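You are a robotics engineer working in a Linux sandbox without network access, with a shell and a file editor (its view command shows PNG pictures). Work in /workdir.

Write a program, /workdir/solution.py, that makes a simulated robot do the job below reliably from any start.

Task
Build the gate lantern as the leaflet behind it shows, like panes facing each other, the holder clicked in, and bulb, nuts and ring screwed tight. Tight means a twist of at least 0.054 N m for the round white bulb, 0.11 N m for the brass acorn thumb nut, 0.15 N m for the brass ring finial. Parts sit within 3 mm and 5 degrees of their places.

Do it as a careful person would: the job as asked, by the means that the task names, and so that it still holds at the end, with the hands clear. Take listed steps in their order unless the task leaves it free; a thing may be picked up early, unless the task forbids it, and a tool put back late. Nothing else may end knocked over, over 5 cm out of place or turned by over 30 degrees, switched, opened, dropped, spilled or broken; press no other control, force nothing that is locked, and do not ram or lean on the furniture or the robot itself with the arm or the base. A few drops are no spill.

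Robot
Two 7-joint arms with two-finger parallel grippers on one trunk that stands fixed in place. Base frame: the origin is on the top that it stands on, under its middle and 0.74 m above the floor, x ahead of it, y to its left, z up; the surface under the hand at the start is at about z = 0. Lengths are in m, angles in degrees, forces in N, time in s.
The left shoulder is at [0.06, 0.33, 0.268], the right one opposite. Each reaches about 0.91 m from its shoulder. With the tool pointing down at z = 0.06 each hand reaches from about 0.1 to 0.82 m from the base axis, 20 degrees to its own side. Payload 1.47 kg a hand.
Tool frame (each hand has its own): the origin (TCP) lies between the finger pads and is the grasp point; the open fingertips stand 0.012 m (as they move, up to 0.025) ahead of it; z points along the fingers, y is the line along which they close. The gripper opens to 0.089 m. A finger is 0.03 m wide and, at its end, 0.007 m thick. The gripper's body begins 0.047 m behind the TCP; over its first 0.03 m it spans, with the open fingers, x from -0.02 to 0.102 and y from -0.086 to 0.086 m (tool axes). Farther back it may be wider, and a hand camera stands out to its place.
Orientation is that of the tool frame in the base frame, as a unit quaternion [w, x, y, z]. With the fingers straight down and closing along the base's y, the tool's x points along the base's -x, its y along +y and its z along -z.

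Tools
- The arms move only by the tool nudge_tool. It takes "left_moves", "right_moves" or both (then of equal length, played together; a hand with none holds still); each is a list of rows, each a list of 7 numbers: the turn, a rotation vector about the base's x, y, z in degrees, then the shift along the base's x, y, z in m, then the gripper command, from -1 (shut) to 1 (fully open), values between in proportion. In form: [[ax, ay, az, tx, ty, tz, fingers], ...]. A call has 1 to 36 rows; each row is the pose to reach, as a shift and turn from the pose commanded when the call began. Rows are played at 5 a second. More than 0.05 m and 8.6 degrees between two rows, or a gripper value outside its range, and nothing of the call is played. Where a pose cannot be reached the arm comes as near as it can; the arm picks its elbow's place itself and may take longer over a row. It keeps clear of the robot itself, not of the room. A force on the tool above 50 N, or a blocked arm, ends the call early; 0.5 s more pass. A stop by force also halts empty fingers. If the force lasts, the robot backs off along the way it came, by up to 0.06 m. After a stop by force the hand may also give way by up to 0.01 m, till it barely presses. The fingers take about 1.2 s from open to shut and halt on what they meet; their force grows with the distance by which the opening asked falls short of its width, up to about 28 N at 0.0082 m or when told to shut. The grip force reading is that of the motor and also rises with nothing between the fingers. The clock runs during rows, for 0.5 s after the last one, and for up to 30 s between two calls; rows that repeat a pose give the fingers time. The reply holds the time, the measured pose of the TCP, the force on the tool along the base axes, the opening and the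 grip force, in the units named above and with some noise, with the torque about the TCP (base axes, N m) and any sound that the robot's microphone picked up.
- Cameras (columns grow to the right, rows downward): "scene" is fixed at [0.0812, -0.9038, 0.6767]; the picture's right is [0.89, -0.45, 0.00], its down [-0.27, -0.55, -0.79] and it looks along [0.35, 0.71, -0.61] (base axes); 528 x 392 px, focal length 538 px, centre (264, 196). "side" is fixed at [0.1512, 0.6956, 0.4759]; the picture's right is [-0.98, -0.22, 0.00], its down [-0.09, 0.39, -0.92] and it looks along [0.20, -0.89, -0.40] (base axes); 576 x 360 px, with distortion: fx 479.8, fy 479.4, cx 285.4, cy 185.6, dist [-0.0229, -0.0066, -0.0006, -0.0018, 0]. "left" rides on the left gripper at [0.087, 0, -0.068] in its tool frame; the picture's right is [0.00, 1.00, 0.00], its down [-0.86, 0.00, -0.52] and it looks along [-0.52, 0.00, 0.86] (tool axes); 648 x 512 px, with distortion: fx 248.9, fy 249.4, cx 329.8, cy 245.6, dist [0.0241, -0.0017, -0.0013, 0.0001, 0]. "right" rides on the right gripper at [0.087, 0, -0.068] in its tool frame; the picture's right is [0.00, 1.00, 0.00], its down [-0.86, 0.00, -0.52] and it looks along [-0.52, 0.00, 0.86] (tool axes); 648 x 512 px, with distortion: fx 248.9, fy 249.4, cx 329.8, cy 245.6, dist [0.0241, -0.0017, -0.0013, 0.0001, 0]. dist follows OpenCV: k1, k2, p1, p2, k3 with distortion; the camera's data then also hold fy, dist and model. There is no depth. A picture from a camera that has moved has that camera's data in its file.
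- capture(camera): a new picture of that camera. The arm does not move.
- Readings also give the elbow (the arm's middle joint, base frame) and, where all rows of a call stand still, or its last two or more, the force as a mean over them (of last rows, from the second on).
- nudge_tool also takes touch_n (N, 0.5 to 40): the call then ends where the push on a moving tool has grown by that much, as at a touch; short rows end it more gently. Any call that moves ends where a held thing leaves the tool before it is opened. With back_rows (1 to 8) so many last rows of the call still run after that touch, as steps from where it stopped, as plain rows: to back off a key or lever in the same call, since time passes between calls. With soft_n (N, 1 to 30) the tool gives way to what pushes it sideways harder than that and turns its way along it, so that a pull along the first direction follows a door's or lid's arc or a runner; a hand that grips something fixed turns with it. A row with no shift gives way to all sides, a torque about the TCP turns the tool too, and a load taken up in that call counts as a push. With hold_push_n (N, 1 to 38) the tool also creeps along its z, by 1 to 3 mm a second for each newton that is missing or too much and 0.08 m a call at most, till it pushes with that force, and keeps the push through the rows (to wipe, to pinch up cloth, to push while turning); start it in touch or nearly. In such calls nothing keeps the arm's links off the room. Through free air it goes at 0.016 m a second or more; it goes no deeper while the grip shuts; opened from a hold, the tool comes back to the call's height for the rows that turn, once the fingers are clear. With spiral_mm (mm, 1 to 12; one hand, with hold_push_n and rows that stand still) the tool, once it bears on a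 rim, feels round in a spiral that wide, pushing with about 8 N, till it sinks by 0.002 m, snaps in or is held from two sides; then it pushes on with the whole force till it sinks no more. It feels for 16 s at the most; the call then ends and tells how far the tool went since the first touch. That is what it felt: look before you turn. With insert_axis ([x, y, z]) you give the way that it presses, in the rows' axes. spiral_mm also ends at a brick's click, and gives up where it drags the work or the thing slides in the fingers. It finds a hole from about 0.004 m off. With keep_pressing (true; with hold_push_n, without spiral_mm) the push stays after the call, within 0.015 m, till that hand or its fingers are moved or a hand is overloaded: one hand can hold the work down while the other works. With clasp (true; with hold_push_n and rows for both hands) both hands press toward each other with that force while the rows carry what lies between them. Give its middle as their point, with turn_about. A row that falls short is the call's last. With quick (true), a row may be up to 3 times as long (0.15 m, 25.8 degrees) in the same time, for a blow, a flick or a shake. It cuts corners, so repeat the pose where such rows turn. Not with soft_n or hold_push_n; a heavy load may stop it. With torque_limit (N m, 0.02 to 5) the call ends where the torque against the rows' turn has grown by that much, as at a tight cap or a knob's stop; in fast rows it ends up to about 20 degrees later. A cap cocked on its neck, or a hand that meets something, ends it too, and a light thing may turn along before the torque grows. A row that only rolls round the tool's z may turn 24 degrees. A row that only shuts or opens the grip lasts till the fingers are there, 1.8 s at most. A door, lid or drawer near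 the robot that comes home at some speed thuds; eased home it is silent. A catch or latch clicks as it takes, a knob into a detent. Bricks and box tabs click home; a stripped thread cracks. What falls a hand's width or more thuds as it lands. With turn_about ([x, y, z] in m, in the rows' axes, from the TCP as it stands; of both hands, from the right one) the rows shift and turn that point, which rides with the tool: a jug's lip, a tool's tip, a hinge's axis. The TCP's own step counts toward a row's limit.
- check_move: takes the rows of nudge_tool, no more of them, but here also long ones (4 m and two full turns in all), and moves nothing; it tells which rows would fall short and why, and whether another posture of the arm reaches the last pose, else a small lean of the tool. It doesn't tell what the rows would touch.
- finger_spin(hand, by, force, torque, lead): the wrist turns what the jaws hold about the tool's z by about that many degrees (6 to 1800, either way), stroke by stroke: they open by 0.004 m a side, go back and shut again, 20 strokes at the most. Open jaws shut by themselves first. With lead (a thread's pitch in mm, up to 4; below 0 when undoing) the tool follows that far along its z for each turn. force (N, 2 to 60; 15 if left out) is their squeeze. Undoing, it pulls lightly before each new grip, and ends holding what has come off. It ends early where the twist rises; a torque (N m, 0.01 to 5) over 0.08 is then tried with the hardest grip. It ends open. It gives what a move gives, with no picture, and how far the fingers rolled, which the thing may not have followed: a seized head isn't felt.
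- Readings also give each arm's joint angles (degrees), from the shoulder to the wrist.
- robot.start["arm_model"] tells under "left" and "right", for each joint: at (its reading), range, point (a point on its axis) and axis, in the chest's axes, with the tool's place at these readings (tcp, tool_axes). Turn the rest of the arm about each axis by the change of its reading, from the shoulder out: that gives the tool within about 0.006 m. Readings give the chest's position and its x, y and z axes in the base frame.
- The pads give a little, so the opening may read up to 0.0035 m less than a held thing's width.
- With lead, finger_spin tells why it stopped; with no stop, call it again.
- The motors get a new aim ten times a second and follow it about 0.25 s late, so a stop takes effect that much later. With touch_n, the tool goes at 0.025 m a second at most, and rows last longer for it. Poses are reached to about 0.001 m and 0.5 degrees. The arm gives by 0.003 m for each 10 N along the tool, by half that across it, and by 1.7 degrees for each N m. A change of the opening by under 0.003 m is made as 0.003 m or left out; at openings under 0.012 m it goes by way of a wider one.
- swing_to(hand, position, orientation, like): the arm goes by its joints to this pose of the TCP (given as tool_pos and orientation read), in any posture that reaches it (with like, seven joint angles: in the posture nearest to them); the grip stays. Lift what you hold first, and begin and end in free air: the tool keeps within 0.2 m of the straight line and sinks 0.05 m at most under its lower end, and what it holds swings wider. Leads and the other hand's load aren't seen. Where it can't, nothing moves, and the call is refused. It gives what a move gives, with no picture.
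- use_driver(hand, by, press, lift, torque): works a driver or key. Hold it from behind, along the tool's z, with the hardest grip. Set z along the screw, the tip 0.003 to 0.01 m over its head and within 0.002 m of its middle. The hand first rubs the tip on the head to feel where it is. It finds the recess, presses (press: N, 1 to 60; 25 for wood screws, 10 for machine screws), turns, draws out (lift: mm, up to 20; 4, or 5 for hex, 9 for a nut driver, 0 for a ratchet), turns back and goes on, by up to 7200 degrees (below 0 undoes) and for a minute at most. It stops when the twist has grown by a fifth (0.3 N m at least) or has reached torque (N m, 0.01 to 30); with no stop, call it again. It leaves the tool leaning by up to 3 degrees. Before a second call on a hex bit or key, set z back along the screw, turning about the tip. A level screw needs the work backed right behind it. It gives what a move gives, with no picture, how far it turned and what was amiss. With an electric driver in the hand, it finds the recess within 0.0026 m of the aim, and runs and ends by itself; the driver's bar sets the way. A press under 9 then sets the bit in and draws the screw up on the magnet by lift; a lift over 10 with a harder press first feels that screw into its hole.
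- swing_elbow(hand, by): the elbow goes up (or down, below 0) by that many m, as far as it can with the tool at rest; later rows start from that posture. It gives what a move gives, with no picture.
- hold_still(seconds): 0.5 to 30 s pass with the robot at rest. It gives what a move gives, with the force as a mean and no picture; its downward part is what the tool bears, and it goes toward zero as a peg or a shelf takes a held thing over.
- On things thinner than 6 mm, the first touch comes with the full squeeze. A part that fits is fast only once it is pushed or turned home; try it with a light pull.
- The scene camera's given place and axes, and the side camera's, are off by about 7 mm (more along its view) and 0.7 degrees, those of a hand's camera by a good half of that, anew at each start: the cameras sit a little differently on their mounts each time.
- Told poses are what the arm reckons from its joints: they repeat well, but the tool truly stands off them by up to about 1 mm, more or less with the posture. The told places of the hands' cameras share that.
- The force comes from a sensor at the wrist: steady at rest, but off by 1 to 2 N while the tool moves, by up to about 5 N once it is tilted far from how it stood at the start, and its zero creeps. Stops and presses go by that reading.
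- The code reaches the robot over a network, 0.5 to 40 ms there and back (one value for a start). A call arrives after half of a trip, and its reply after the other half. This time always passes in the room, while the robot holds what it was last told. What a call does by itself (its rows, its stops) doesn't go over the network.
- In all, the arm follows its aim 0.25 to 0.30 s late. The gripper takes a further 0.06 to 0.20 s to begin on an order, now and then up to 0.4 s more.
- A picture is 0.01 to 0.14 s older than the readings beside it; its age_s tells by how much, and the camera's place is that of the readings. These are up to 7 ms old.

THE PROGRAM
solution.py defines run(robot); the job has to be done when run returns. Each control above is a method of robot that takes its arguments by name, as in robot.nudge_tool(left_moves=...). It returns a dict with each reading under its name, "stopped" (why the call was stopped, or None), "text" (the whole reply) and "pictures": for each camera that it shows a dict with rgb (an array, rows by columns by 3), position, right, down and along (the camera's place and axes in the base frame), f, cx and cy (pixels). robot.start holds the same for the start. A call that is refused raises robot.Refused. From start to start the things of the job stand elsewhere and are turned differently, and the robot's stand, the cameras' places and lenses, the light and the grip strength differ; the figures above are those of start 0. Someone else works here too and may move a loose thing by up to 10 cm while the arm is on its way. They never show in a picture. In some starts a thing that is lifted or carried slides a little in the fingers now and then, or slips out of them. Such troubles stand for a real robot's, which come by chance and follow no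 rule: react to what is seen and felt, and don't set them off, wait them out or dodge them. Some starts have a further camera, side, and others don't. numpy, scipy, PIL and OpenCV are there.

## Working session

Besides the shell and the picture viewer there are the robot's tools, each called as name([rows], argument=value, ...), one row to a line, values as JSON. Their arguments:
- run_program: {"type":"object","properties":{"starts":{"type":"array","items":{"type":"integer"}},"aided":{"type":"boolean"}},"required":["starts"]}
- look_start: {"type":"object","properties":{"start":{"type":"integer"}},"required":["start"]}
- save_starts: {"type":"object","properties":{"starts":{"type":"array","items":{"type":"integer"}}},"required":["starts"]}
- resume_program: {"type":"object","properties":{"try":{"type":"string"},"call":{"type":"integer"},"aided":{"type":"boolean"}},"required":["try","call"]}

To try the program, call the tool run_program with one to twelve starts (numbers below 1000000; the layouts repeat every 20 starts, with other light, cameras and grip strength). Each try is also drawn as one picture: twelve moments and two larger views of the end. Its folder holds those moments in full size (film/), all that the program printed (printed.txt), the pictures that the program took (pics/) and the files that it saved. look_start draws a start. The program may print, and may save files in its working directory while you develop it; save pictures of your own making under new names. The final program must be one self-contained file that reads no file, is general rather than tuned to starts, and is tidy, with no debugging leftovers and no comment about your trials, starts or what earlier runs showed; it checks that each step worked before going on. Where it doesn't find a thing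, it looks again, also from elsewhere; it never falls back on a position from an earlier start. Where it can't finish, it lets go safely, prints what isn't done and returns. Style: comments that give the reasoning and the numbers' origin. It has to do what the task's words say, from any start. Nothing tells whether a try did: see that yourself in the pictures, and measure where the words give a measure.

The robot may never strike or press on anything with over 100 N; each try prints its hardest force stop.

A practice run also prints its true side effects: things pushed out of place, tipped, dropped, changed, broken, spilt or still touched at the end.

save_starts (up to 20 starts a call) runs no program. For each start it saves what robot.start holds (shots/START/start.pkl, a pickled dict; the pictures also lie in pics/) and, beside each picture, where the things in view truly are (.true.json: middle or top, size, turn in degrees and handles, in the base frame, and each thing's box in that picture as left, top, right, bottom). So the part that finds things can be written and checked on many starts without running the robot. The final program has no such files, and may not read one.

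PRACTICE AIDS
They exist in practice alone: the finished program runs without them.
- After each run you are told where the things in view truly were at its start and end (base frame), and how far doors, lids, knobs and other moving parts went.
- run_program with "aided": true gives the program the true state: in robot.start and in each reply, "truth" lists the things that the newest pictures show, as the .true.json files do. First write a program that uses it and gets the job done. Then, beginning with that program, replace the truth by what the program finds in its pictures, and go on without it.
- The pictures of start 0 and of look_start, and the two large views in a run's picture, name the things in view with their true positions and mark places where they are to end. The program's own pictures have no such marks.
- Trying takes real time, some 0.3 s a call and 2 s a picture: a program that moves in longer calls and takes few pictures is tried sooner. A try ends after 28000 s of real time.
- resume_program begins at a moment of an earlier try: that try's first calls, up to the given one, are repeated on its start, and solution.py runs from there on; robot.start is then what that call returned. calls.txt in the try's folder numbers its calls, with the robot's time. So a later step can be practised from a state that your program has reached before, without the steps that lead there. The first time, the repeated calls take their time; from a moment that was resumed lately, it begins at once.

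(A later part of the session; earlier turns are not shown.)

run_program(starts=[80,81,84,85,87,93], aided=true)

```text
start 80: the program ran to its end; ended at 936 s after 502 calls; force stops 0; side effects: none; picture: runs/043_start80/film.png
truly, at the start (base frame, m): silver cone reflector middle [0.335, -0.02, 0.032], turned -90.0 degrees; grooved corner post middle [0.255, 0.055, 0.06], turned -90.0 degrees; amber pane middle [0.255, 0.145, 0.056], turned -90.0 degrees; grooved corner post middle [0.325, 0.055, 0.06], turned -90.0 degrees; opal pane middle [0.325, 0.145, 0.056], turned -90.0 degrees; grooved corner post middle [0.395, 0.055, 0.06], turned -90.0 degrees; amber pane middle [0.395, 0.145, 0.056], turned -90.0 degrees; grooved corner post middle [0.465, 0.055, 0.06], turned -90.0 degrees; opal pane middle [0.465, 0.145, 0.056], turned -90.0 degrees; square top frame middle [0.345, -0.32, 0.031], turned -90.0 degrees; copper lantern roof middle [0.474, -0.364, 0.047], turned -96.0 degrees; black rain disc middle [0.34, -0.445, 0.027], turned -90.0 degrees; ivory lamp holder middle [0.255, -0.03, 0.035], turned -90.0 degrees; round white bulb middle [0.415, -0.025, 0.049], turned -90.0 degrees; brass acorn thumb nut middle [0.245, -0.28, 0.021], turned -90.0 degrees; brass acorn thumb nut middle [0.245, -0.335, 0.021], turned -90.0 degrees
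truly, at the end (base frame, m): silver cone reflector middle [0.35, -0.155, 0.05], turned -30.0 degrees; grooved corner post middle [0.396, -0.109, 0.078], turned -89.0 degrees; amber pane middle [0.35, -0.11, 0.08], turned 0.0 degrees; grooved corner post middle [0.304, -0.109, 0.078], turned -179.0 degrees; opal pane middle [0.325, 0.145, 0.056], turned -90.0 degrees; grooved corner post middle [0.396, -0.201, 0.078], turned -90.0 degrees; amber pane middle [0.325, -0.045, 0.014], turned -89.0 degrees; grooved corner post middle [0.304, -0.201, 0.078], turned -90.0 degrees; opal pane middle [0.465, 0.145, 0.056], turned -90.0 degrees; square top frame middle [0.345, -0.32, 0.031], turned -90.0 degrees; copper lantern roof middle [0.474, -0.364, 0.047], turned -96.0 degrees; black rain disc middle [0.34, -0.445, 0.027], turned -90.0 degrees; ivory lamp holder middle [0.35, -0.155, 0.053], turned -91.0 degrees; round white bulb middle [0.35, -0.154, 0.095], turned 80.0 degrees; brass acorn thumb nut middle [0.245, -0.28, 0.021], turned -90.0 degrees; brass acorn thumb nut middle [0.245, -0.335, 0.021], turned -90.0 degrees
Trouble-SLIDE post [-0.2 -0.8 -2.2] tilt 1 foot z 0.155
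Trouble: the left hand did not get to [ 0.395 -0.205  0.249]: None.
Trouble-FORCED amber pane at [363. -99. 208.] from lantern [14. 58.]
Trouble: dropped.
Trouble: there is no way to take hold of the amber pane.
Trouble: there is no way to take hold of the amber pane.
Trouble: there is no way to take hold of the amber pane.
Trouble: there is no way to take hold of the amber pane.
Trouble: there is no way to take hold of the amber pane.
Trouble: there is no way to take hold of the amber pane.
GIVE UP seven attempts at one step failed

start 81: the program ran to its end; ended at 1076 s after 575 calls; force stops 0; side effects: none; picture: runs/043_start81/film.png
truly, at the start (base frame, m): silver cone reflector middle [0.285, 0.08, 0.032], turned -90.0 degrees; grooved corner post middle [0.205, 0.155, 0.06], turned -90.0 degrees; amber pane middle [0.205, 0.245, 0.056], turned -90.0 degrees; grooved corner post middle [0.275, 0.155, 0.06], turned -90.0 degrees; opal pane middle [0.275, 0.245, 0.056], turned -90.0 degrees; grooved corner post middle [0.345, 0.155, 0.06], turned -90.0 degrees; amber pane middle [0.345, 0.245, 0.056], turned -90.0 degrees; grooved corner post middle [0.415, 0.155, 0.06], turned -90.0 degrees; opal pane middle [0.415, 0.245, 0.056], turned -90.0 degrees; square top frame middle [0.295, -0.22, 0.031], turned -90.0 degrees; copper lantern roof middle [0.42, -0.22, 0.047], turned -90.0 degrees; black rain disc middle [0.29, -0.345, 0.027], turned -90.0 degrees; ivory lamp holder middle [0.205, 0.07, 0.035], turned -90.0 degrees; round white bulb middle [0.365, 0.075, 0.049], turned -90.0 degrees; brass acorn thumb nut middle [0.195, -0.18, 0.021], turned -90.0 degrees; brass acorn thumb nut middle [0.183, -0.216, 0.021], turned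 86.0 degrees
truly, at the end (base frame, m): silver cone reflector middle [0.301, -0.055, 0.05], turned -150.0 degrees; grooved corner post middle [0.346, -0.009, 0.078], turned -89.0 degrees; amber pane middle [0.205, 0.245, 0.056], turned -90.0 degrees; grooved corner post middle [0.347, -0.1, 0.078], turned -90.0 degrees; opal pane middle [0.275, 0.245, 0.056], turned -90.0 degrees; grooved corner post middle [0.277, -0.011, 0.045], turned 120.0 degrees; amber pane middle [0.345, 0.245, 0.056], turned -90.0 degrees; grooved corner post middle [0.255, -0.101, 0.078], turned 180.0 degrees; opal pane middle [0.415, 0.245, 0.056], turned -90.0 degrees; square top frame middle [0.295, -0.22, 0.031], turned -90.0 degrees; copper lantern roof middle [0.42, -0.22, 0.047], turned -90.0 degrees; black rain disc middle [0.29, -0.345, 0.027], turned -90.0 degrees; ivory lamp holder middle [0.3, -0.055, 0.053], turned -77.0 degrees; round white bulb middle [0.301, -0.055, 0.094], turned 48.0 degrees; brass acorn thumb nut middle [0.195, -0.18, 0.021], turned -90.0 degrees; brass acorn thumb nut middle [0.183, -0.216, 0.021], turned 86.0 degrees
Trouble-FORCED post at [237. 117. 212.] from lantern [-63. 172.]
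Trouble: dropped.
Trouble-FORCED post at [274. 155. 159.] from lantern [-26. 210.]
Trouble: dropped.
Trouble-FORCED post at [273. -46. 211.] from lantern [-26.   9.]
Trouble: dropped.
Trouble: the post is not where it was.
Trouble: the post is not where it was.
Trouble: the post is not where it was.
Trouble: the post is not where it was.
Trouble: the fingers did not close on the post.
Trouble: there is no way to take hold of the post.
Trouble: the post is not where it was.
GIVE UP seven attempts at one step failed

start 84: the program ran to its end; ended at 2242 s after 1282 calls; force stops 0; side effects: none; picture: runs/043_start84/film.png
truly, at the start (base frame, m): silver cone reflector middle [0.335, 0.08, 0.032], turned -90.0 degrees; grooved corner post middle [0.255, 0.155, 0.06], turned -90.0 degrees; amber pane middle [0.255, 0.245, 0.056], turned -90.0 degrees; grooved corner post middle [0.325, 0.155, 0.06], turned -90.0 degrees; opal pane middle [0.325, 0.245, 0.056], turned -90.0 degrees; grooved corner post middle [0.395, 0.155, 0.06], turned -90.0 degrees; amber pane middle [0.395, 0.245, 0.056], turned -90.0 degrees; grooved corner post middle [0.465, 0.155, 0.06], turned -90.0 degrees; opal pane middle [0.465, 0.245, 0.056], turned -90.0 degrees; square top frame middle [0.345, -0.22, 0.031], turned -90.0 degrees; copper lantern roof middle [0.47, -0.22, 0.047], turned -90.0 degrees; black rain disc middle [0.34, -0.345, 0.027], turned -90.0 degrees; ivory lamp holder middle [0.255, 0.07, 0.035], turned -90.0 degrees; round white bulb middle [0.415, 0.075, 0.049], turned -90.0 degrees; brass acorn thumb nut middle [0.245, -0.18, 0.021], turned -90.0 degrees; brass acorn thumb nut middle [0.226, -0.238, 0.021], turned -76.0 degrees
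truly, at the end (base frame, m): silver cone reflector middle [0.349, -0.053, 0.05], turned -136.0 degrees; grooved corner post middle [0.394, -0.1, 0.077], turned 180.0 degrees; amber pane middle [0.35, -0.007, 0.08], turned -1.0 degrees; grooved corner post middle [0.396, -0.007, 0.077], turned 179.0 degrees; opal pane middle [0.395, -0.054, 0.08], turned -91.0 degrees; grooved corner post middle [0.303, -0.099, 0.077], turned 179.0 degrees; amber pane middle [0.348, -0.1, 0.08], turned -1.0 degrees; grooved corner post middle [0.303, -0.007, 0.077], turned 178.0 degrees; opal pane middle [0.302, -0.052, 0.08], turned -90.0 degrees; square top frame middle [0.349, -0.052, 0.128], turned -91.0 degrees; copper lantern roof middle [0.349, -0.052, 0.159], turned -91.0 degrees; black rain disc middle [0.349, -0.052, 0.182], turned -60.0 degrees; ivory lamp holder middle [0.349, -0.053, 0.053], turned -91.0 degrees; round white bulb middle [0.349, -0.053, 0.095], turned 52.0 degrees; brass acorn thumb nut middle [0.304, -0.007, 0.14], turned -75.0 degrees; brass acorn thumb nut middle [0.396, -0.008, 0.14], turned 47.0 degrees
Trouble-SLIDE lamp holder [-0.5  0.7  2.7] tilt 1 foot z 0.055
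Trouble-FORCED post at [347.  48. 211.] from lantern [ -2. 102.]
Trouble: dropped.
Trouble-FORCED post at [394. 156. 146.] from lantern [ 45. 210.]
Trouble: dropped.
Trouble-FORCED amber pane at [254. 246. 162.] from lantern [-95. 299.]
Trouble: dropped.
Trouble-FORCED amber pane at [394. 245. 166.] from lantern [ 44. 298.]
Trouble: dropped.
Trouble-FORCED opal pane at [322. 246. 145.] from lantern [-26. 300.]
Trouble: dropped.
Trouble-DROP opal pane tool [ 0.395 -0.054  0.235] foot z 0.127
Trouble: the opal pane slipped out of the fingers.
Trouble-FORCED nut at [ 225. -359.  136.] from lantern [-125. -304.]
Trouble: dropped.
Trouble-FORCED nut at [ 226. -358.  114.] from lantern [-125. -304.]
Trouble: dropped.
Trouble-FORCED nut at [ 244. -290.  133.] from lantern [-107. -236.]
Trouble: dropped.
Trouble-FORCED nut at [ 245. -179.  155.] from lantern [-105. -125.]
Trouble: dropped.
Trouble-FORCED ring finial at [ 406. -396.  163.] from lantern [  56. -343.]
Trouble: dropped.
Trouble: the fingers did not get round the ring finial.
Trouble: no ring finial is in sight.
Trouble: there is no way to take hold of the ring finial.
Trouble: there is no way to take hold of the ring finial.
Trouble: no ring finial is in sight.
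Trouble: the pictures of the ring finial disagree.
GIVE UP seven attempts at one step failed

start 85: the program crashed; ended at 1160 s after 645 calls; force stops 0; side effects: none; picture: runs/043_start85/film.png
truly, at the start (base frame, m): silver cone reflector middle [0.285, 0.03, 0.032], turned -90.0 degrees; grooved corner post middle [0.205, 0.105, 0.06], turned -90.0 degrees; amber pane middle [0.205, 0.195, 0.056], turned -90.0 degrees; grooved corner post middle [0.275, 0.105, 0.06], turned -90.0 degrees; opal pane middle [0.275, 0.195, 0.056], turned -90.0 degrees; grooved corner post middle [0.345, 0.105, 0.06], turned -90.0 degrees; amber pane middle [0.345, 0.195, 0.056], turned -90.0 degrees; grooved corner post middle [0.415, 0.105, 0.06], turned -90.0 degrees; opal pane middle [0.415, 0.195, 0.056], turned -90.0 degrees; square top frame middle [0.295, -0.27, 0.031], turned -90.0 degrees; copper lantern roof middle [0.42, -0.27, 0.047], turned -90.0 degrees; black rain disc middle [0.29, -0.395, 0.027], turned -90.0 degrees; ivory lamp holder middle [0.205, 0.02, 0.035], turned -90.0 degrees; round white bulb middle [0.365, 0.025, 0.049], turned -90.0 degrees; brass acorn thumb nut middle [0.195, -0.23, 0.021], turned -90.0 degrees; brass acorn thumb nut middle [0.195, -0.285, 0.021], turned -90.0 degrees
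truly, at the end (base frame, m): silver cone reflector middle [0.3, -0.105, 0.05], turned -120.0 degrees; grooved corner post middle [0.346, -0.151, 0.078], turned -90.0 degrees; amber pane middle [0.3, -0.058, 0.08], turned 0.0 degrees; grooved corner post middle [0.347, -0.058, 0.078], turned -91.0 degrees; opal pane middle [0.275, 0.195, 0.056], turned -90.0 degrees; grooved corner post middle [0.254, -0.151, 0.078], turned -180.0 degrees; amber pane middle [0.444, -0.115, 0.014], turned -157.0 degrees; grooved corner post middle [0.254, -0.058, 0.078], turned -178.0 degrees; opal pane middle [0.415, 0.195, 0.056], turned -90.0 degrees; square top frame middle [0.295, -0.27, 0.031], turned -90.0 degrees; copper lantern roof middle [0.42, -0.27, 0.047], turned -90.0 degrees; black rain disc middle [0.29, -0.395, 0.027], turned -90.0 degrees; ivory lamp holder middle [0.3, -0.105, 0.053], turned -88.0 degrees; round white bulb middle [0.3, -0.105, 0.094], turned 65.0 degrees; brass acorn thumb nut middle [0.195, -0.23, 0.021], turned -90.0 degrees; brass acorn thumb nut middle [0.195, -0.285, 0.021], turned -90.0 degrees
Trouble-SLIDE lamp holder [ 0.4  0.  13.4] tilt 1 foot z 0.055
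Trouble-SLIDE post [ 0.3 -0.7  2.4] tilt 0 foot z 0.163
Trouble-FORCED post at [286.  11. 211.] from lantern [-14. 117.]
Trouble: dropped.
Trouble-FORCED post at [415. 104. 145.] from lantern [115. 209.]
Trouble: dropped.
Trouble-FORCED amber pane at [248.  78. 208.] from lantern [-52. 183.]
Trouble: dropped.
Trouble-DROP amber pane tool [0.261 0.08  0.053] foot z 0.038
Trouble: the amber pane slipped out of the fingers.
Trouble-FORCED amber pane at [ 306. -111.  207.] from lantern [ 5. -7.]
Trouble: dropped.
Trouble: the fingers did not close on the amber pane.
Trouble: the fingers did not close on the amber pane.
Trouble: the fingers did not close on the amber pane.
Trouble: the fingers did not close on the amber pane.
Trouble: the right hand did not get to [ 0.447 -0.125  0.239]: None.
Trouble: the fingers did not close on the amber pane.
GIVE UP seven attempts at one step failed
Traceback (most recent call last):
  File "solution.py", line 1873, in run
    b.clear_hands()
    ~~~~~~~~~~~~~^^
  File "solution.py", line 1728, in clear_hands
    self.park(hand)
    ~~~~~~~~~^^^^^^
  File "solution.py", line 1227, in park
    hand.go(self.above(hand, hand.aim, level))
    ~~~~~~~^^^^^^^^^^^^^^^^^^^^^^^^^^^^^^^^^^^
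  File "solution.py", line 953, in go
    raise Trouble(f'the {self.name} hand did not get to {goals[-1][:3, 3].round(3)}: {stop}')
<run_path>.Trouble: the right hand did not get to [ 0.428 -0.078  0.239]: None

start 87: the program ran to its end; ended at 1761 s after 985 calls; force stops 0; side effects: none; picture: runs/043_start87/film.png
truly, at the start (base frame, m): silver cone reflector middle [0.335, 0.18, 0.032], turned -90.0 degrees; grooved corner post middle [0.255, 0.255, 0.06], turned -90.0 degrees; amber pane middle [0.255, 0.345, 0.056], turned -90.0 degrees; grooved corner post middle [0.325, 0.255, 0.06], turned -90.0 degrees; opal pane middle [0.325, 0.345, 0.056], turned -90.0 degrees; grooved corner post middle [0.395, 0.255, 0.06], turned -90.0 degrees; amber pane middle [0.395, 0.345, 0.056], turned -90.0 degrees; grooved corner post middle [0.465, 0.255, 0.06], turned -90.0 degrees; opal pane middle [0.465, 0.345, 0.056], turned -90.0 degrees; square top frame middle [0.345, -0.12, 0.031], turned -90.0 degrees; copper lantern roof middle [0.47, -0.12, 0.047], turned -90.0 degrees; black rain disc middle [0.34, -0.245, 0.027], turned -90.0 degrees; ivory lamp holder middle [0.255, 0.17, 0.035], turned -90.0 degrees; round white bulb middle [0.44, 0.155, 0.028], turned 26.0 degrees; brass acorn thumb nut middle [0.245, -0.08, 0.021], turned -90.0 degrees; brass acorn thumb nut middle [0.245, -0.135, 0.021], turned -90.0 degrees
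truly, at the end (base frame, m): silver cone reflector middle [0.349, 0.044, 0.05], turned -121.0 degrees; grooved corner post middle [0.395, 0.09, 0.077], turned -90.0 degrees; amber pane middle [0.35, 0.09, 0.08], turned -1.0 degrees; grooved corner post middle [0.395, -0.002, 0.077], turned -91.0 degrees; opal pane middle [0.395, 0.044, 0.08], turned 89.0 degrees; grooved corner post middle [0.302, -0.001, 0.077], turned -180.0 degrees; amber pane middle [0.348, -0.001, 0.08], turned 179.0 degrees; grooved corner post middle [0.303, 0.091, 0.077], turned -91.0 degrees; opal pane middle [0.302, 0.046, 0.08], turned 89.0 degrees; square top frame middle [0.349, 0.045, 0.128], turned 179.0 degrees; copper lantern roof middle [0.47, -0.12, 0.047], turned -90.0 degrees; black rain disc middle [0.34, -0.245, 0.027], turned -90.0 degrees; ivory lamp holder middle [0.349, 0.044, 0.053], turned -22.0 degrees; round white bulb middle [0.349, 0.044, 0.094], turned -126.0 degrees; brass acorn thumb nut middle [0.319, 0.074, 0.039], turned -41.0 degrees; brass acorn thumb nut middle [0.394, -0.002, 0.14], turned -87.0 degrees
Trouble-FORCED post at [254. 255. 179.] from lantern [-97. 210.]
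Trouble: dropped.
Trouble-FORCED post at [433. 222. 211.] from lantern [ 84. 179.]
Trouble: dropped.
Trouble-FORCED nut at [ 245. -135.  137.] from lantern [-105. -180.]
Trouble: dropped.
Trouble: the nut is not where it was.
Trouble-FORCED nut at [ 255. -162.  181.] from lantern [ -94. -206.]
Trouble: dropped.
Trouble-FORCED nut at [ 270. -144.  131.] from lantern [ -80. -188.]
Trouble: dropped.
Trouble: the fingers did not close on the nut.
Trouble: the nut is not where it was.
Trouble: no nut is in sight.
Trouble: no nut is in sight.
Trouble: no nut is in sight.
Trouble: no nut is in sight.
GIVE UP seven attempts at one step failed

start 93: the program ran to its end; ended at 1337 s after 746 calls; force stops 0; side effects: none; picture: runs/043_start93/film.png
truly, at the start (base frame, m): silver cone reflector middle [0.335, 0.08, 0.032], turned -90.0 degrees; grooved corner post middle [0.255, 0.155, 0.06], turned -90.0 degrees; amber pane middle [0.255, 0.245, 0.056], turned -90.0 degrees; grooved corner post middle [0.325, 0.155, 0.06], turned -90.0 degrees; opal pane middle [0.325, 0.245, 0.056], turned -90.0 degrees; grooved corner post middle [0.395, 0.155, 0.06], turned -90.0 degrees; amber pane middle [0.395, 0.245, 0.056], turned -90.0 degrees; grooved corner post middle [0.465, 0.155, 0.06], turned -90.0 degrees; opal pane middle [0.465, 0.245, 0.056], turned -90.0 degrees; square top frame middle [0.345, -0.22, 0.031], turned -90.0 degrees; copper lantern roof middle [0.47, -0.22, 0.047], turned -90.0 degrees; black rain disc middle [0.34, -0.345, 0.027], turned -90.0 degrees; ivory lamp holder middle [0.255, 0.07, 0.035], turned -90.0 degrees; round white bulb middle [0.415, 0.075, 0.049], turned -90.0 degrees; brass acorn thumb nut middle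 [0.245, -0.18, 0.021], turned -90.0 degrees; brass acorn thumb nut middle [0.245, -0.235, 0.021], turned -90.0 degrees
truly, at the end (base frame, m): silver cone reflector middle [0.35, -0.055, 0.05], turned -149.0 degrees; grooved corner post middle [0.396, -0.008, 0.078], turned -179.0 degrees; amber pane middle [0.35, -0.009, 0.08], turned 0.0 degrees; grooved corner post middle [0.396, -0.101, 0.078], turned -90.0 degrees; opal pane middle [0.396, -0.054, 0.08], turned -90.0 degrees; grooved corner post middle [0.305, -0.101, 0.078], turned -178.0 degrees; amber pane middle [0.35, -0.1, 0.08], turned 0.0 degrees; grooved corner post middle [0.305, -0.009, 0.078], turned -179.0 degrees; opal pane middle [0.448, 0.175, 0.033], turned -90.0 degrees; square top frame middle [0.345, -0.22, 0.031], turned -90.0 degrees; copper lantern roof middle [0.47, -0.22, 0.047], turned -90.0 degrees; black rain disc middle [0.34, -0.345, 0.027], turned -90.0 degrees; ivory lamp holder middle [0.35, -0.055, 0.053], turned -91.0 degrees; round white bulb middle [0.35, -0.055, 0.095], turned 37.0 degrees; brass acorn thumb nut middle [0.245, -0.18, 0.021], turned -90.0 degrees; brass acorn thumb nut middle [0.245, -0.235, 0.021], turned -90.0 degrees
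Trouble-FORCED post at [324. 154. 142.] from lantern [-26. 209.]
Trouble: dropped.
Trouble-FORCED post at [354.  37. 211.] from lantern [ 4. 93.]
Trouble: dropped.
Trouble-FORCED post at [371.  59. 212.] from lantern [ 20. 114.]
Trouble: dropped.
Trouble-FORCED opal pane at [338. 185. 208.] from lantern [-11. 240.]
Trouble: dropped.
Trouble-FORCED opal pane at [421. 165. 208.] from lantern [ 71. 220.]
Trouble: dropped.
Trouble: the fingers did not close on the opal pane.
Trouble: the fingers did not close on the opal pane.
Trouble: the left hand did not get to [ 0.1   -0.32   0.054]: None.
Trouble: the fingers did not close on the opal pane.
Trouble: the fingers did not close on the opal pane.
Trouble: the fingers did not close on the opal pane.
GIVE UP seven attempts at one step failed
```

```bash
cd /workdir && wc -l src/*.py && ls runs | tail -30 && cat src/10_geometry.py src/20_gripper.py
```

```text
  153 src/10_geometry.py
   50 src/20_gripper.py
  221 src/30_vision.py
  133 src/35_parts.py
  175 src/40_finding.py
  113 src/45_grips.py
  160 src/50_hand.py
  167 src/60_site.py
  596 src/70_builder.py
 1768 total
037_start60
037_start63
037_start66
037_start67
037_start72
038_start63
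039_start63
040_start21
040_start48
040_start50
040_start55
041_start48
041_start54
041_start56
042_start62
042_start68
042_start69
042_start70
042_start71
042_start75
042_start77
042_start83
042_start86
042_start92
043_start80
043_start81
043_start84
043_start85
043_start87
043_start93
import copy
import itertools
from contextlib import contextmanager
from functools import cached_property, lru_cache

import cv2
import numpy as np
from scipy import ndimage
from scipy.optimize import least_squares
from scipy.spatial import cKDTree
from scipy.spatial.transform import Rotation

MM = 0.001
X, Y, Z = np.eye(3)


# ---------------------------------------------------------------- poses

def turn(axis, degrees):
    return Rotation.from_rotvec(np.asarray(axis, float) * degrees, degrees=True).as_matrix()


def pose(p=(0, 0, 0), R=np.eye(3)):
    T = np.eye(4)
    T[:3, :3], T[:3, 3] = R, p
    return T


def inv(T):
    return pose(-T[:3, :3].T @ T[:3, 3], T[:3, :3].T)


def apply(T, points):
    return np.asarray(points, float) @ T[:3, :3].T + T[:3, 3]


def shifted(T, d):
    return pose(T[:3, 3] + d, T[:3, :3])


def raised(T, height):
    return shifted(T, Z * height)


def backed(T, distance):
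    """A tool's pose drawn back along its own z."""
    return shifted(T, -T[:3, 2] * distance)


def unit(v):
    v = np.asarray(v, float)
    return v / np.maximum(np.linalg.norm(v, axis=-1, keepdims=True), 1e-12)


def rotvec(R):
    return Rotation.from_matrix(R).as_rotvec(degrees=True)


def apart(A, B):
    """The angle between two poses."""
    return float(np.linalg.norm(rotvec(A[:3, :3] @ B[:3, :3].T)))


def wrap(angle, period=360):
    return (angle + period / 2) % period - period / 2


def heading(v):
    return float(np.degrees(np.arctan2(v[1], v[0])))


def angle_between(a, b):
    return float(np.degrees(np.arccos(np.clip(unit(a) @ unit(b), -1, 1))))


def swing(a, b):
    """The smallest rotation that takes direction a to direction b."""
    return turn(unit(np.cross(a, b)), angle_between(a, b))


# ---------------------------------------------------------------- shapes

class Mesh:
    """Edges (two ends and the two faces' normals) and triangles of a solid."""

    def __init__(self, ends, normals, tris, tri_normals):
        self.ends, self.normals, self.tris, self.tri_normals = ends, normals, tris, tri_normals
        # Faces that meet at over 23 degrees show a line even where both are in view.
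        self.crease = (normals[:, 0] * normals[:, 1]).sum(1) < np.cos(np.radians(23))

    def __add__(self, other):
        return Mesh(*(np.concatenate(pair) for pair in zip(self.arrays(), other.arrays())))

    def arrays(self):
        return self.ends, self.normals, self.tris, self.tri_normals

    def at(self, T):
        R = T[:3, :3]
        return Mesh(apply(T, self.ends), self.normals @ R.T, apply(T, self.tris), self.tri_normals @ R.T)

    def skin(self, spacing=2.5 * MM):
        """Points all over the faces, one in each cube of that size."""
        clouds = []
        for tri in self.tris:
            n = int(np.linalg.norm(tri - tri[[1, 2, 0]], axis=1).max() / spacing) + 1
            u, v = np.triu_indices(n + 1)
            clouds.append(np.c_[u, v - u, n - v] / n @ tri)
        points = np.concatenate([self.tris.reshape(-1, 3)] + clouds)
        return points[np.unique((points / spacing).round(), axis=0, return_index=True)[1]]


def loft(rings):
    """A skin over closed rings of points (mm), anticlockwise, listed from below round the outside."""
    p = np.asarray(rings, float) * MM
    q = np.roll(p, -1, axis=1)
    normal = unit(np.cross(q[1:] - p[:-1], p[1:] - q[:-1]))
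    for band in normal:
        if np.all(np.abs(band[:, 2]) > 0.9999):     # a flat cap, also over a grooved outline
            band[:] = Z * np.sign(band[:, 2].sum())
    ends = np.concatenate([np.stack([p[1:-1], q[1:-1]], 2), np.stack([q[:-1], q[1:]], 2)]).reshape(-1, 2, 3)
    sides = np.concatenate([np.stack([normal[:-1], normal[1:]], 2),
                            np.stack([normal, np.roll(normal, -1, axis=1)], 2)]).reshape(-1, 2, 3)
    tris = np.concatenate([np.stack([p[:-1], q[:-1], q[1:]], 2), np.stack([p[:-1], q[1:], p[1:]], 2)]).reshape(-1, 3, 3)
    real = np.linalg.norm(ends[:, 0] - ends[:, 1], axis=1) > 1e-7
    solid = np.linalg.norm(np.cross(tris[:, 1] - tris[:, 0], tris[:, 2] - tris[:, 0]), axis=1) > 1e-12
    return Mesh(ends[real], sides[real], tris[solid], np.tile(normal.reshape(-1, 3), (2, 1))[solid])


def lathe(profile, sides=32):
    """A solid from its (radius, height) outline in mm; with few sides the radius is that of the flats."""
    a = (np.arange(sides) + 0.5) * 2 * np.pi / sides
    k = 1 / np.cos(np.pi / sides) if sides <= 8 else 1 / np.cos(np.pi / sides) ** 0.5
    return loft([np.c_[k * r * np.cos(a), k * r * np.sin(a), np.full(sides, z)] for r, z in profile])


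def prism(outline, z0, z1):
    o = np.asarray(outline, float)
    mid = o * 0 + o.mean(0)
    return loft([np.c_[xy, np.full(len(o), z)] for xy, z in ((mid, z0), (o, z0), (o, z1), (mid, z1))])


def box(x0, x1, y0, y1, z0, z1):
    return prism([(x0, y0), (x1, y0), (x1, y1), (x0, y1)], z0, z1)


def bore(radius, z):
    """The mouth of a hole in a level face."""
    return lathe([(radius + 0.01, z), (radius, z), (radius, z - 0.01)], 20)


def fourfold(mesh):
    copies = [mesh.at(pose(R=turn(Z, a))) for a in (0, 90, 180, 270)]
    return sum(copies[1:], copies[0])


# ---------------------------------------------------------------- the gripper's shape

WIDEST = 88.8 * MM
CAMERA_SEAT = pose([0.087, 0, -0.068], np.array([[0, 1, 0], [-0.8549, 0, -0.5188], [-0.5188, 0, 0.8549]]).T)


def fingertip(opening):
    """How far the fingertips stand ahead of the TCP: 12 mm when open, up to 25 mm on their 55 mm links."""
    return -0.030 + np.sqrt(0.055 ** 2 - (0.0355 - (WIDEST - opening) / 2) ** 2)


def gripper_boxes(opening):
    """Boxes (mm, tool frame) round pads, finger backs, knuckles, body and camera, measured on side views."""
    y, t = opening / MM / 2, fingertip(opening) / MM
    finger = [(-15, 15, y, y + 7, t - 42, t), (-9, 9, y, y + 13, t - 42, t - 9),
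              (-16, 16, y + 1, y + 28, t - 56, t - 42), (-16, 16, y + 1, y + 49, t - 95, t - 56)]
    mirrored = [(x0, x1, -y1, -y0, z0, z1) for x0, x1, y0, y1, z0, z1 in finger]
    return finger + mirrored + [(-22, 22, -53, 53, -80, -47), (-38, 38, -53, 53, -190, -80),
                                (-56, -33, -14, 14, -120, -83), (70, 108, -12, 12, -102, -58)]


def gripper_mesh(opening):
    boxes = [box(*b) for b in gripper_boxes(opening)]
    return sum(boxes[1:], boxes[0])


@lru_cache(maxsize=32)
def gripper_points(opening):
    """Points on the gripper's boxes, about 5 mm apart."""
    clouds = []
    for b in gripper_boxes(opening):
        axes = [np.linspace(lo, hi, int((hi - lo) / 5) + 2) for lo, hi in zip(b[::2], b[1::2])]
        grid = np.stack(np.meshgrid(*axes, indexing='ij'), -1)
        skin = np.ones(grid.shape[:3], bool)
        skin[1:-1, 1:-1, 1:-1] = False
        clouds.append(grid[skin])
    return np.concatenate(clouds) * MM


def down(facing):
    """The tool pointing straight down, its camera on the side that this heading names."""
    return turn(Z, facing) @ np.diag([1.0, -1.0, -1.0])


def lean_and_facing(R):
    """A tool's orientation as down(facing) followed by a lean (rotation vector)."""
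    lean = swing(-Z, R[:, 2])
    return rotvec(lean), heading(lean.T @ R[:, 0])
```

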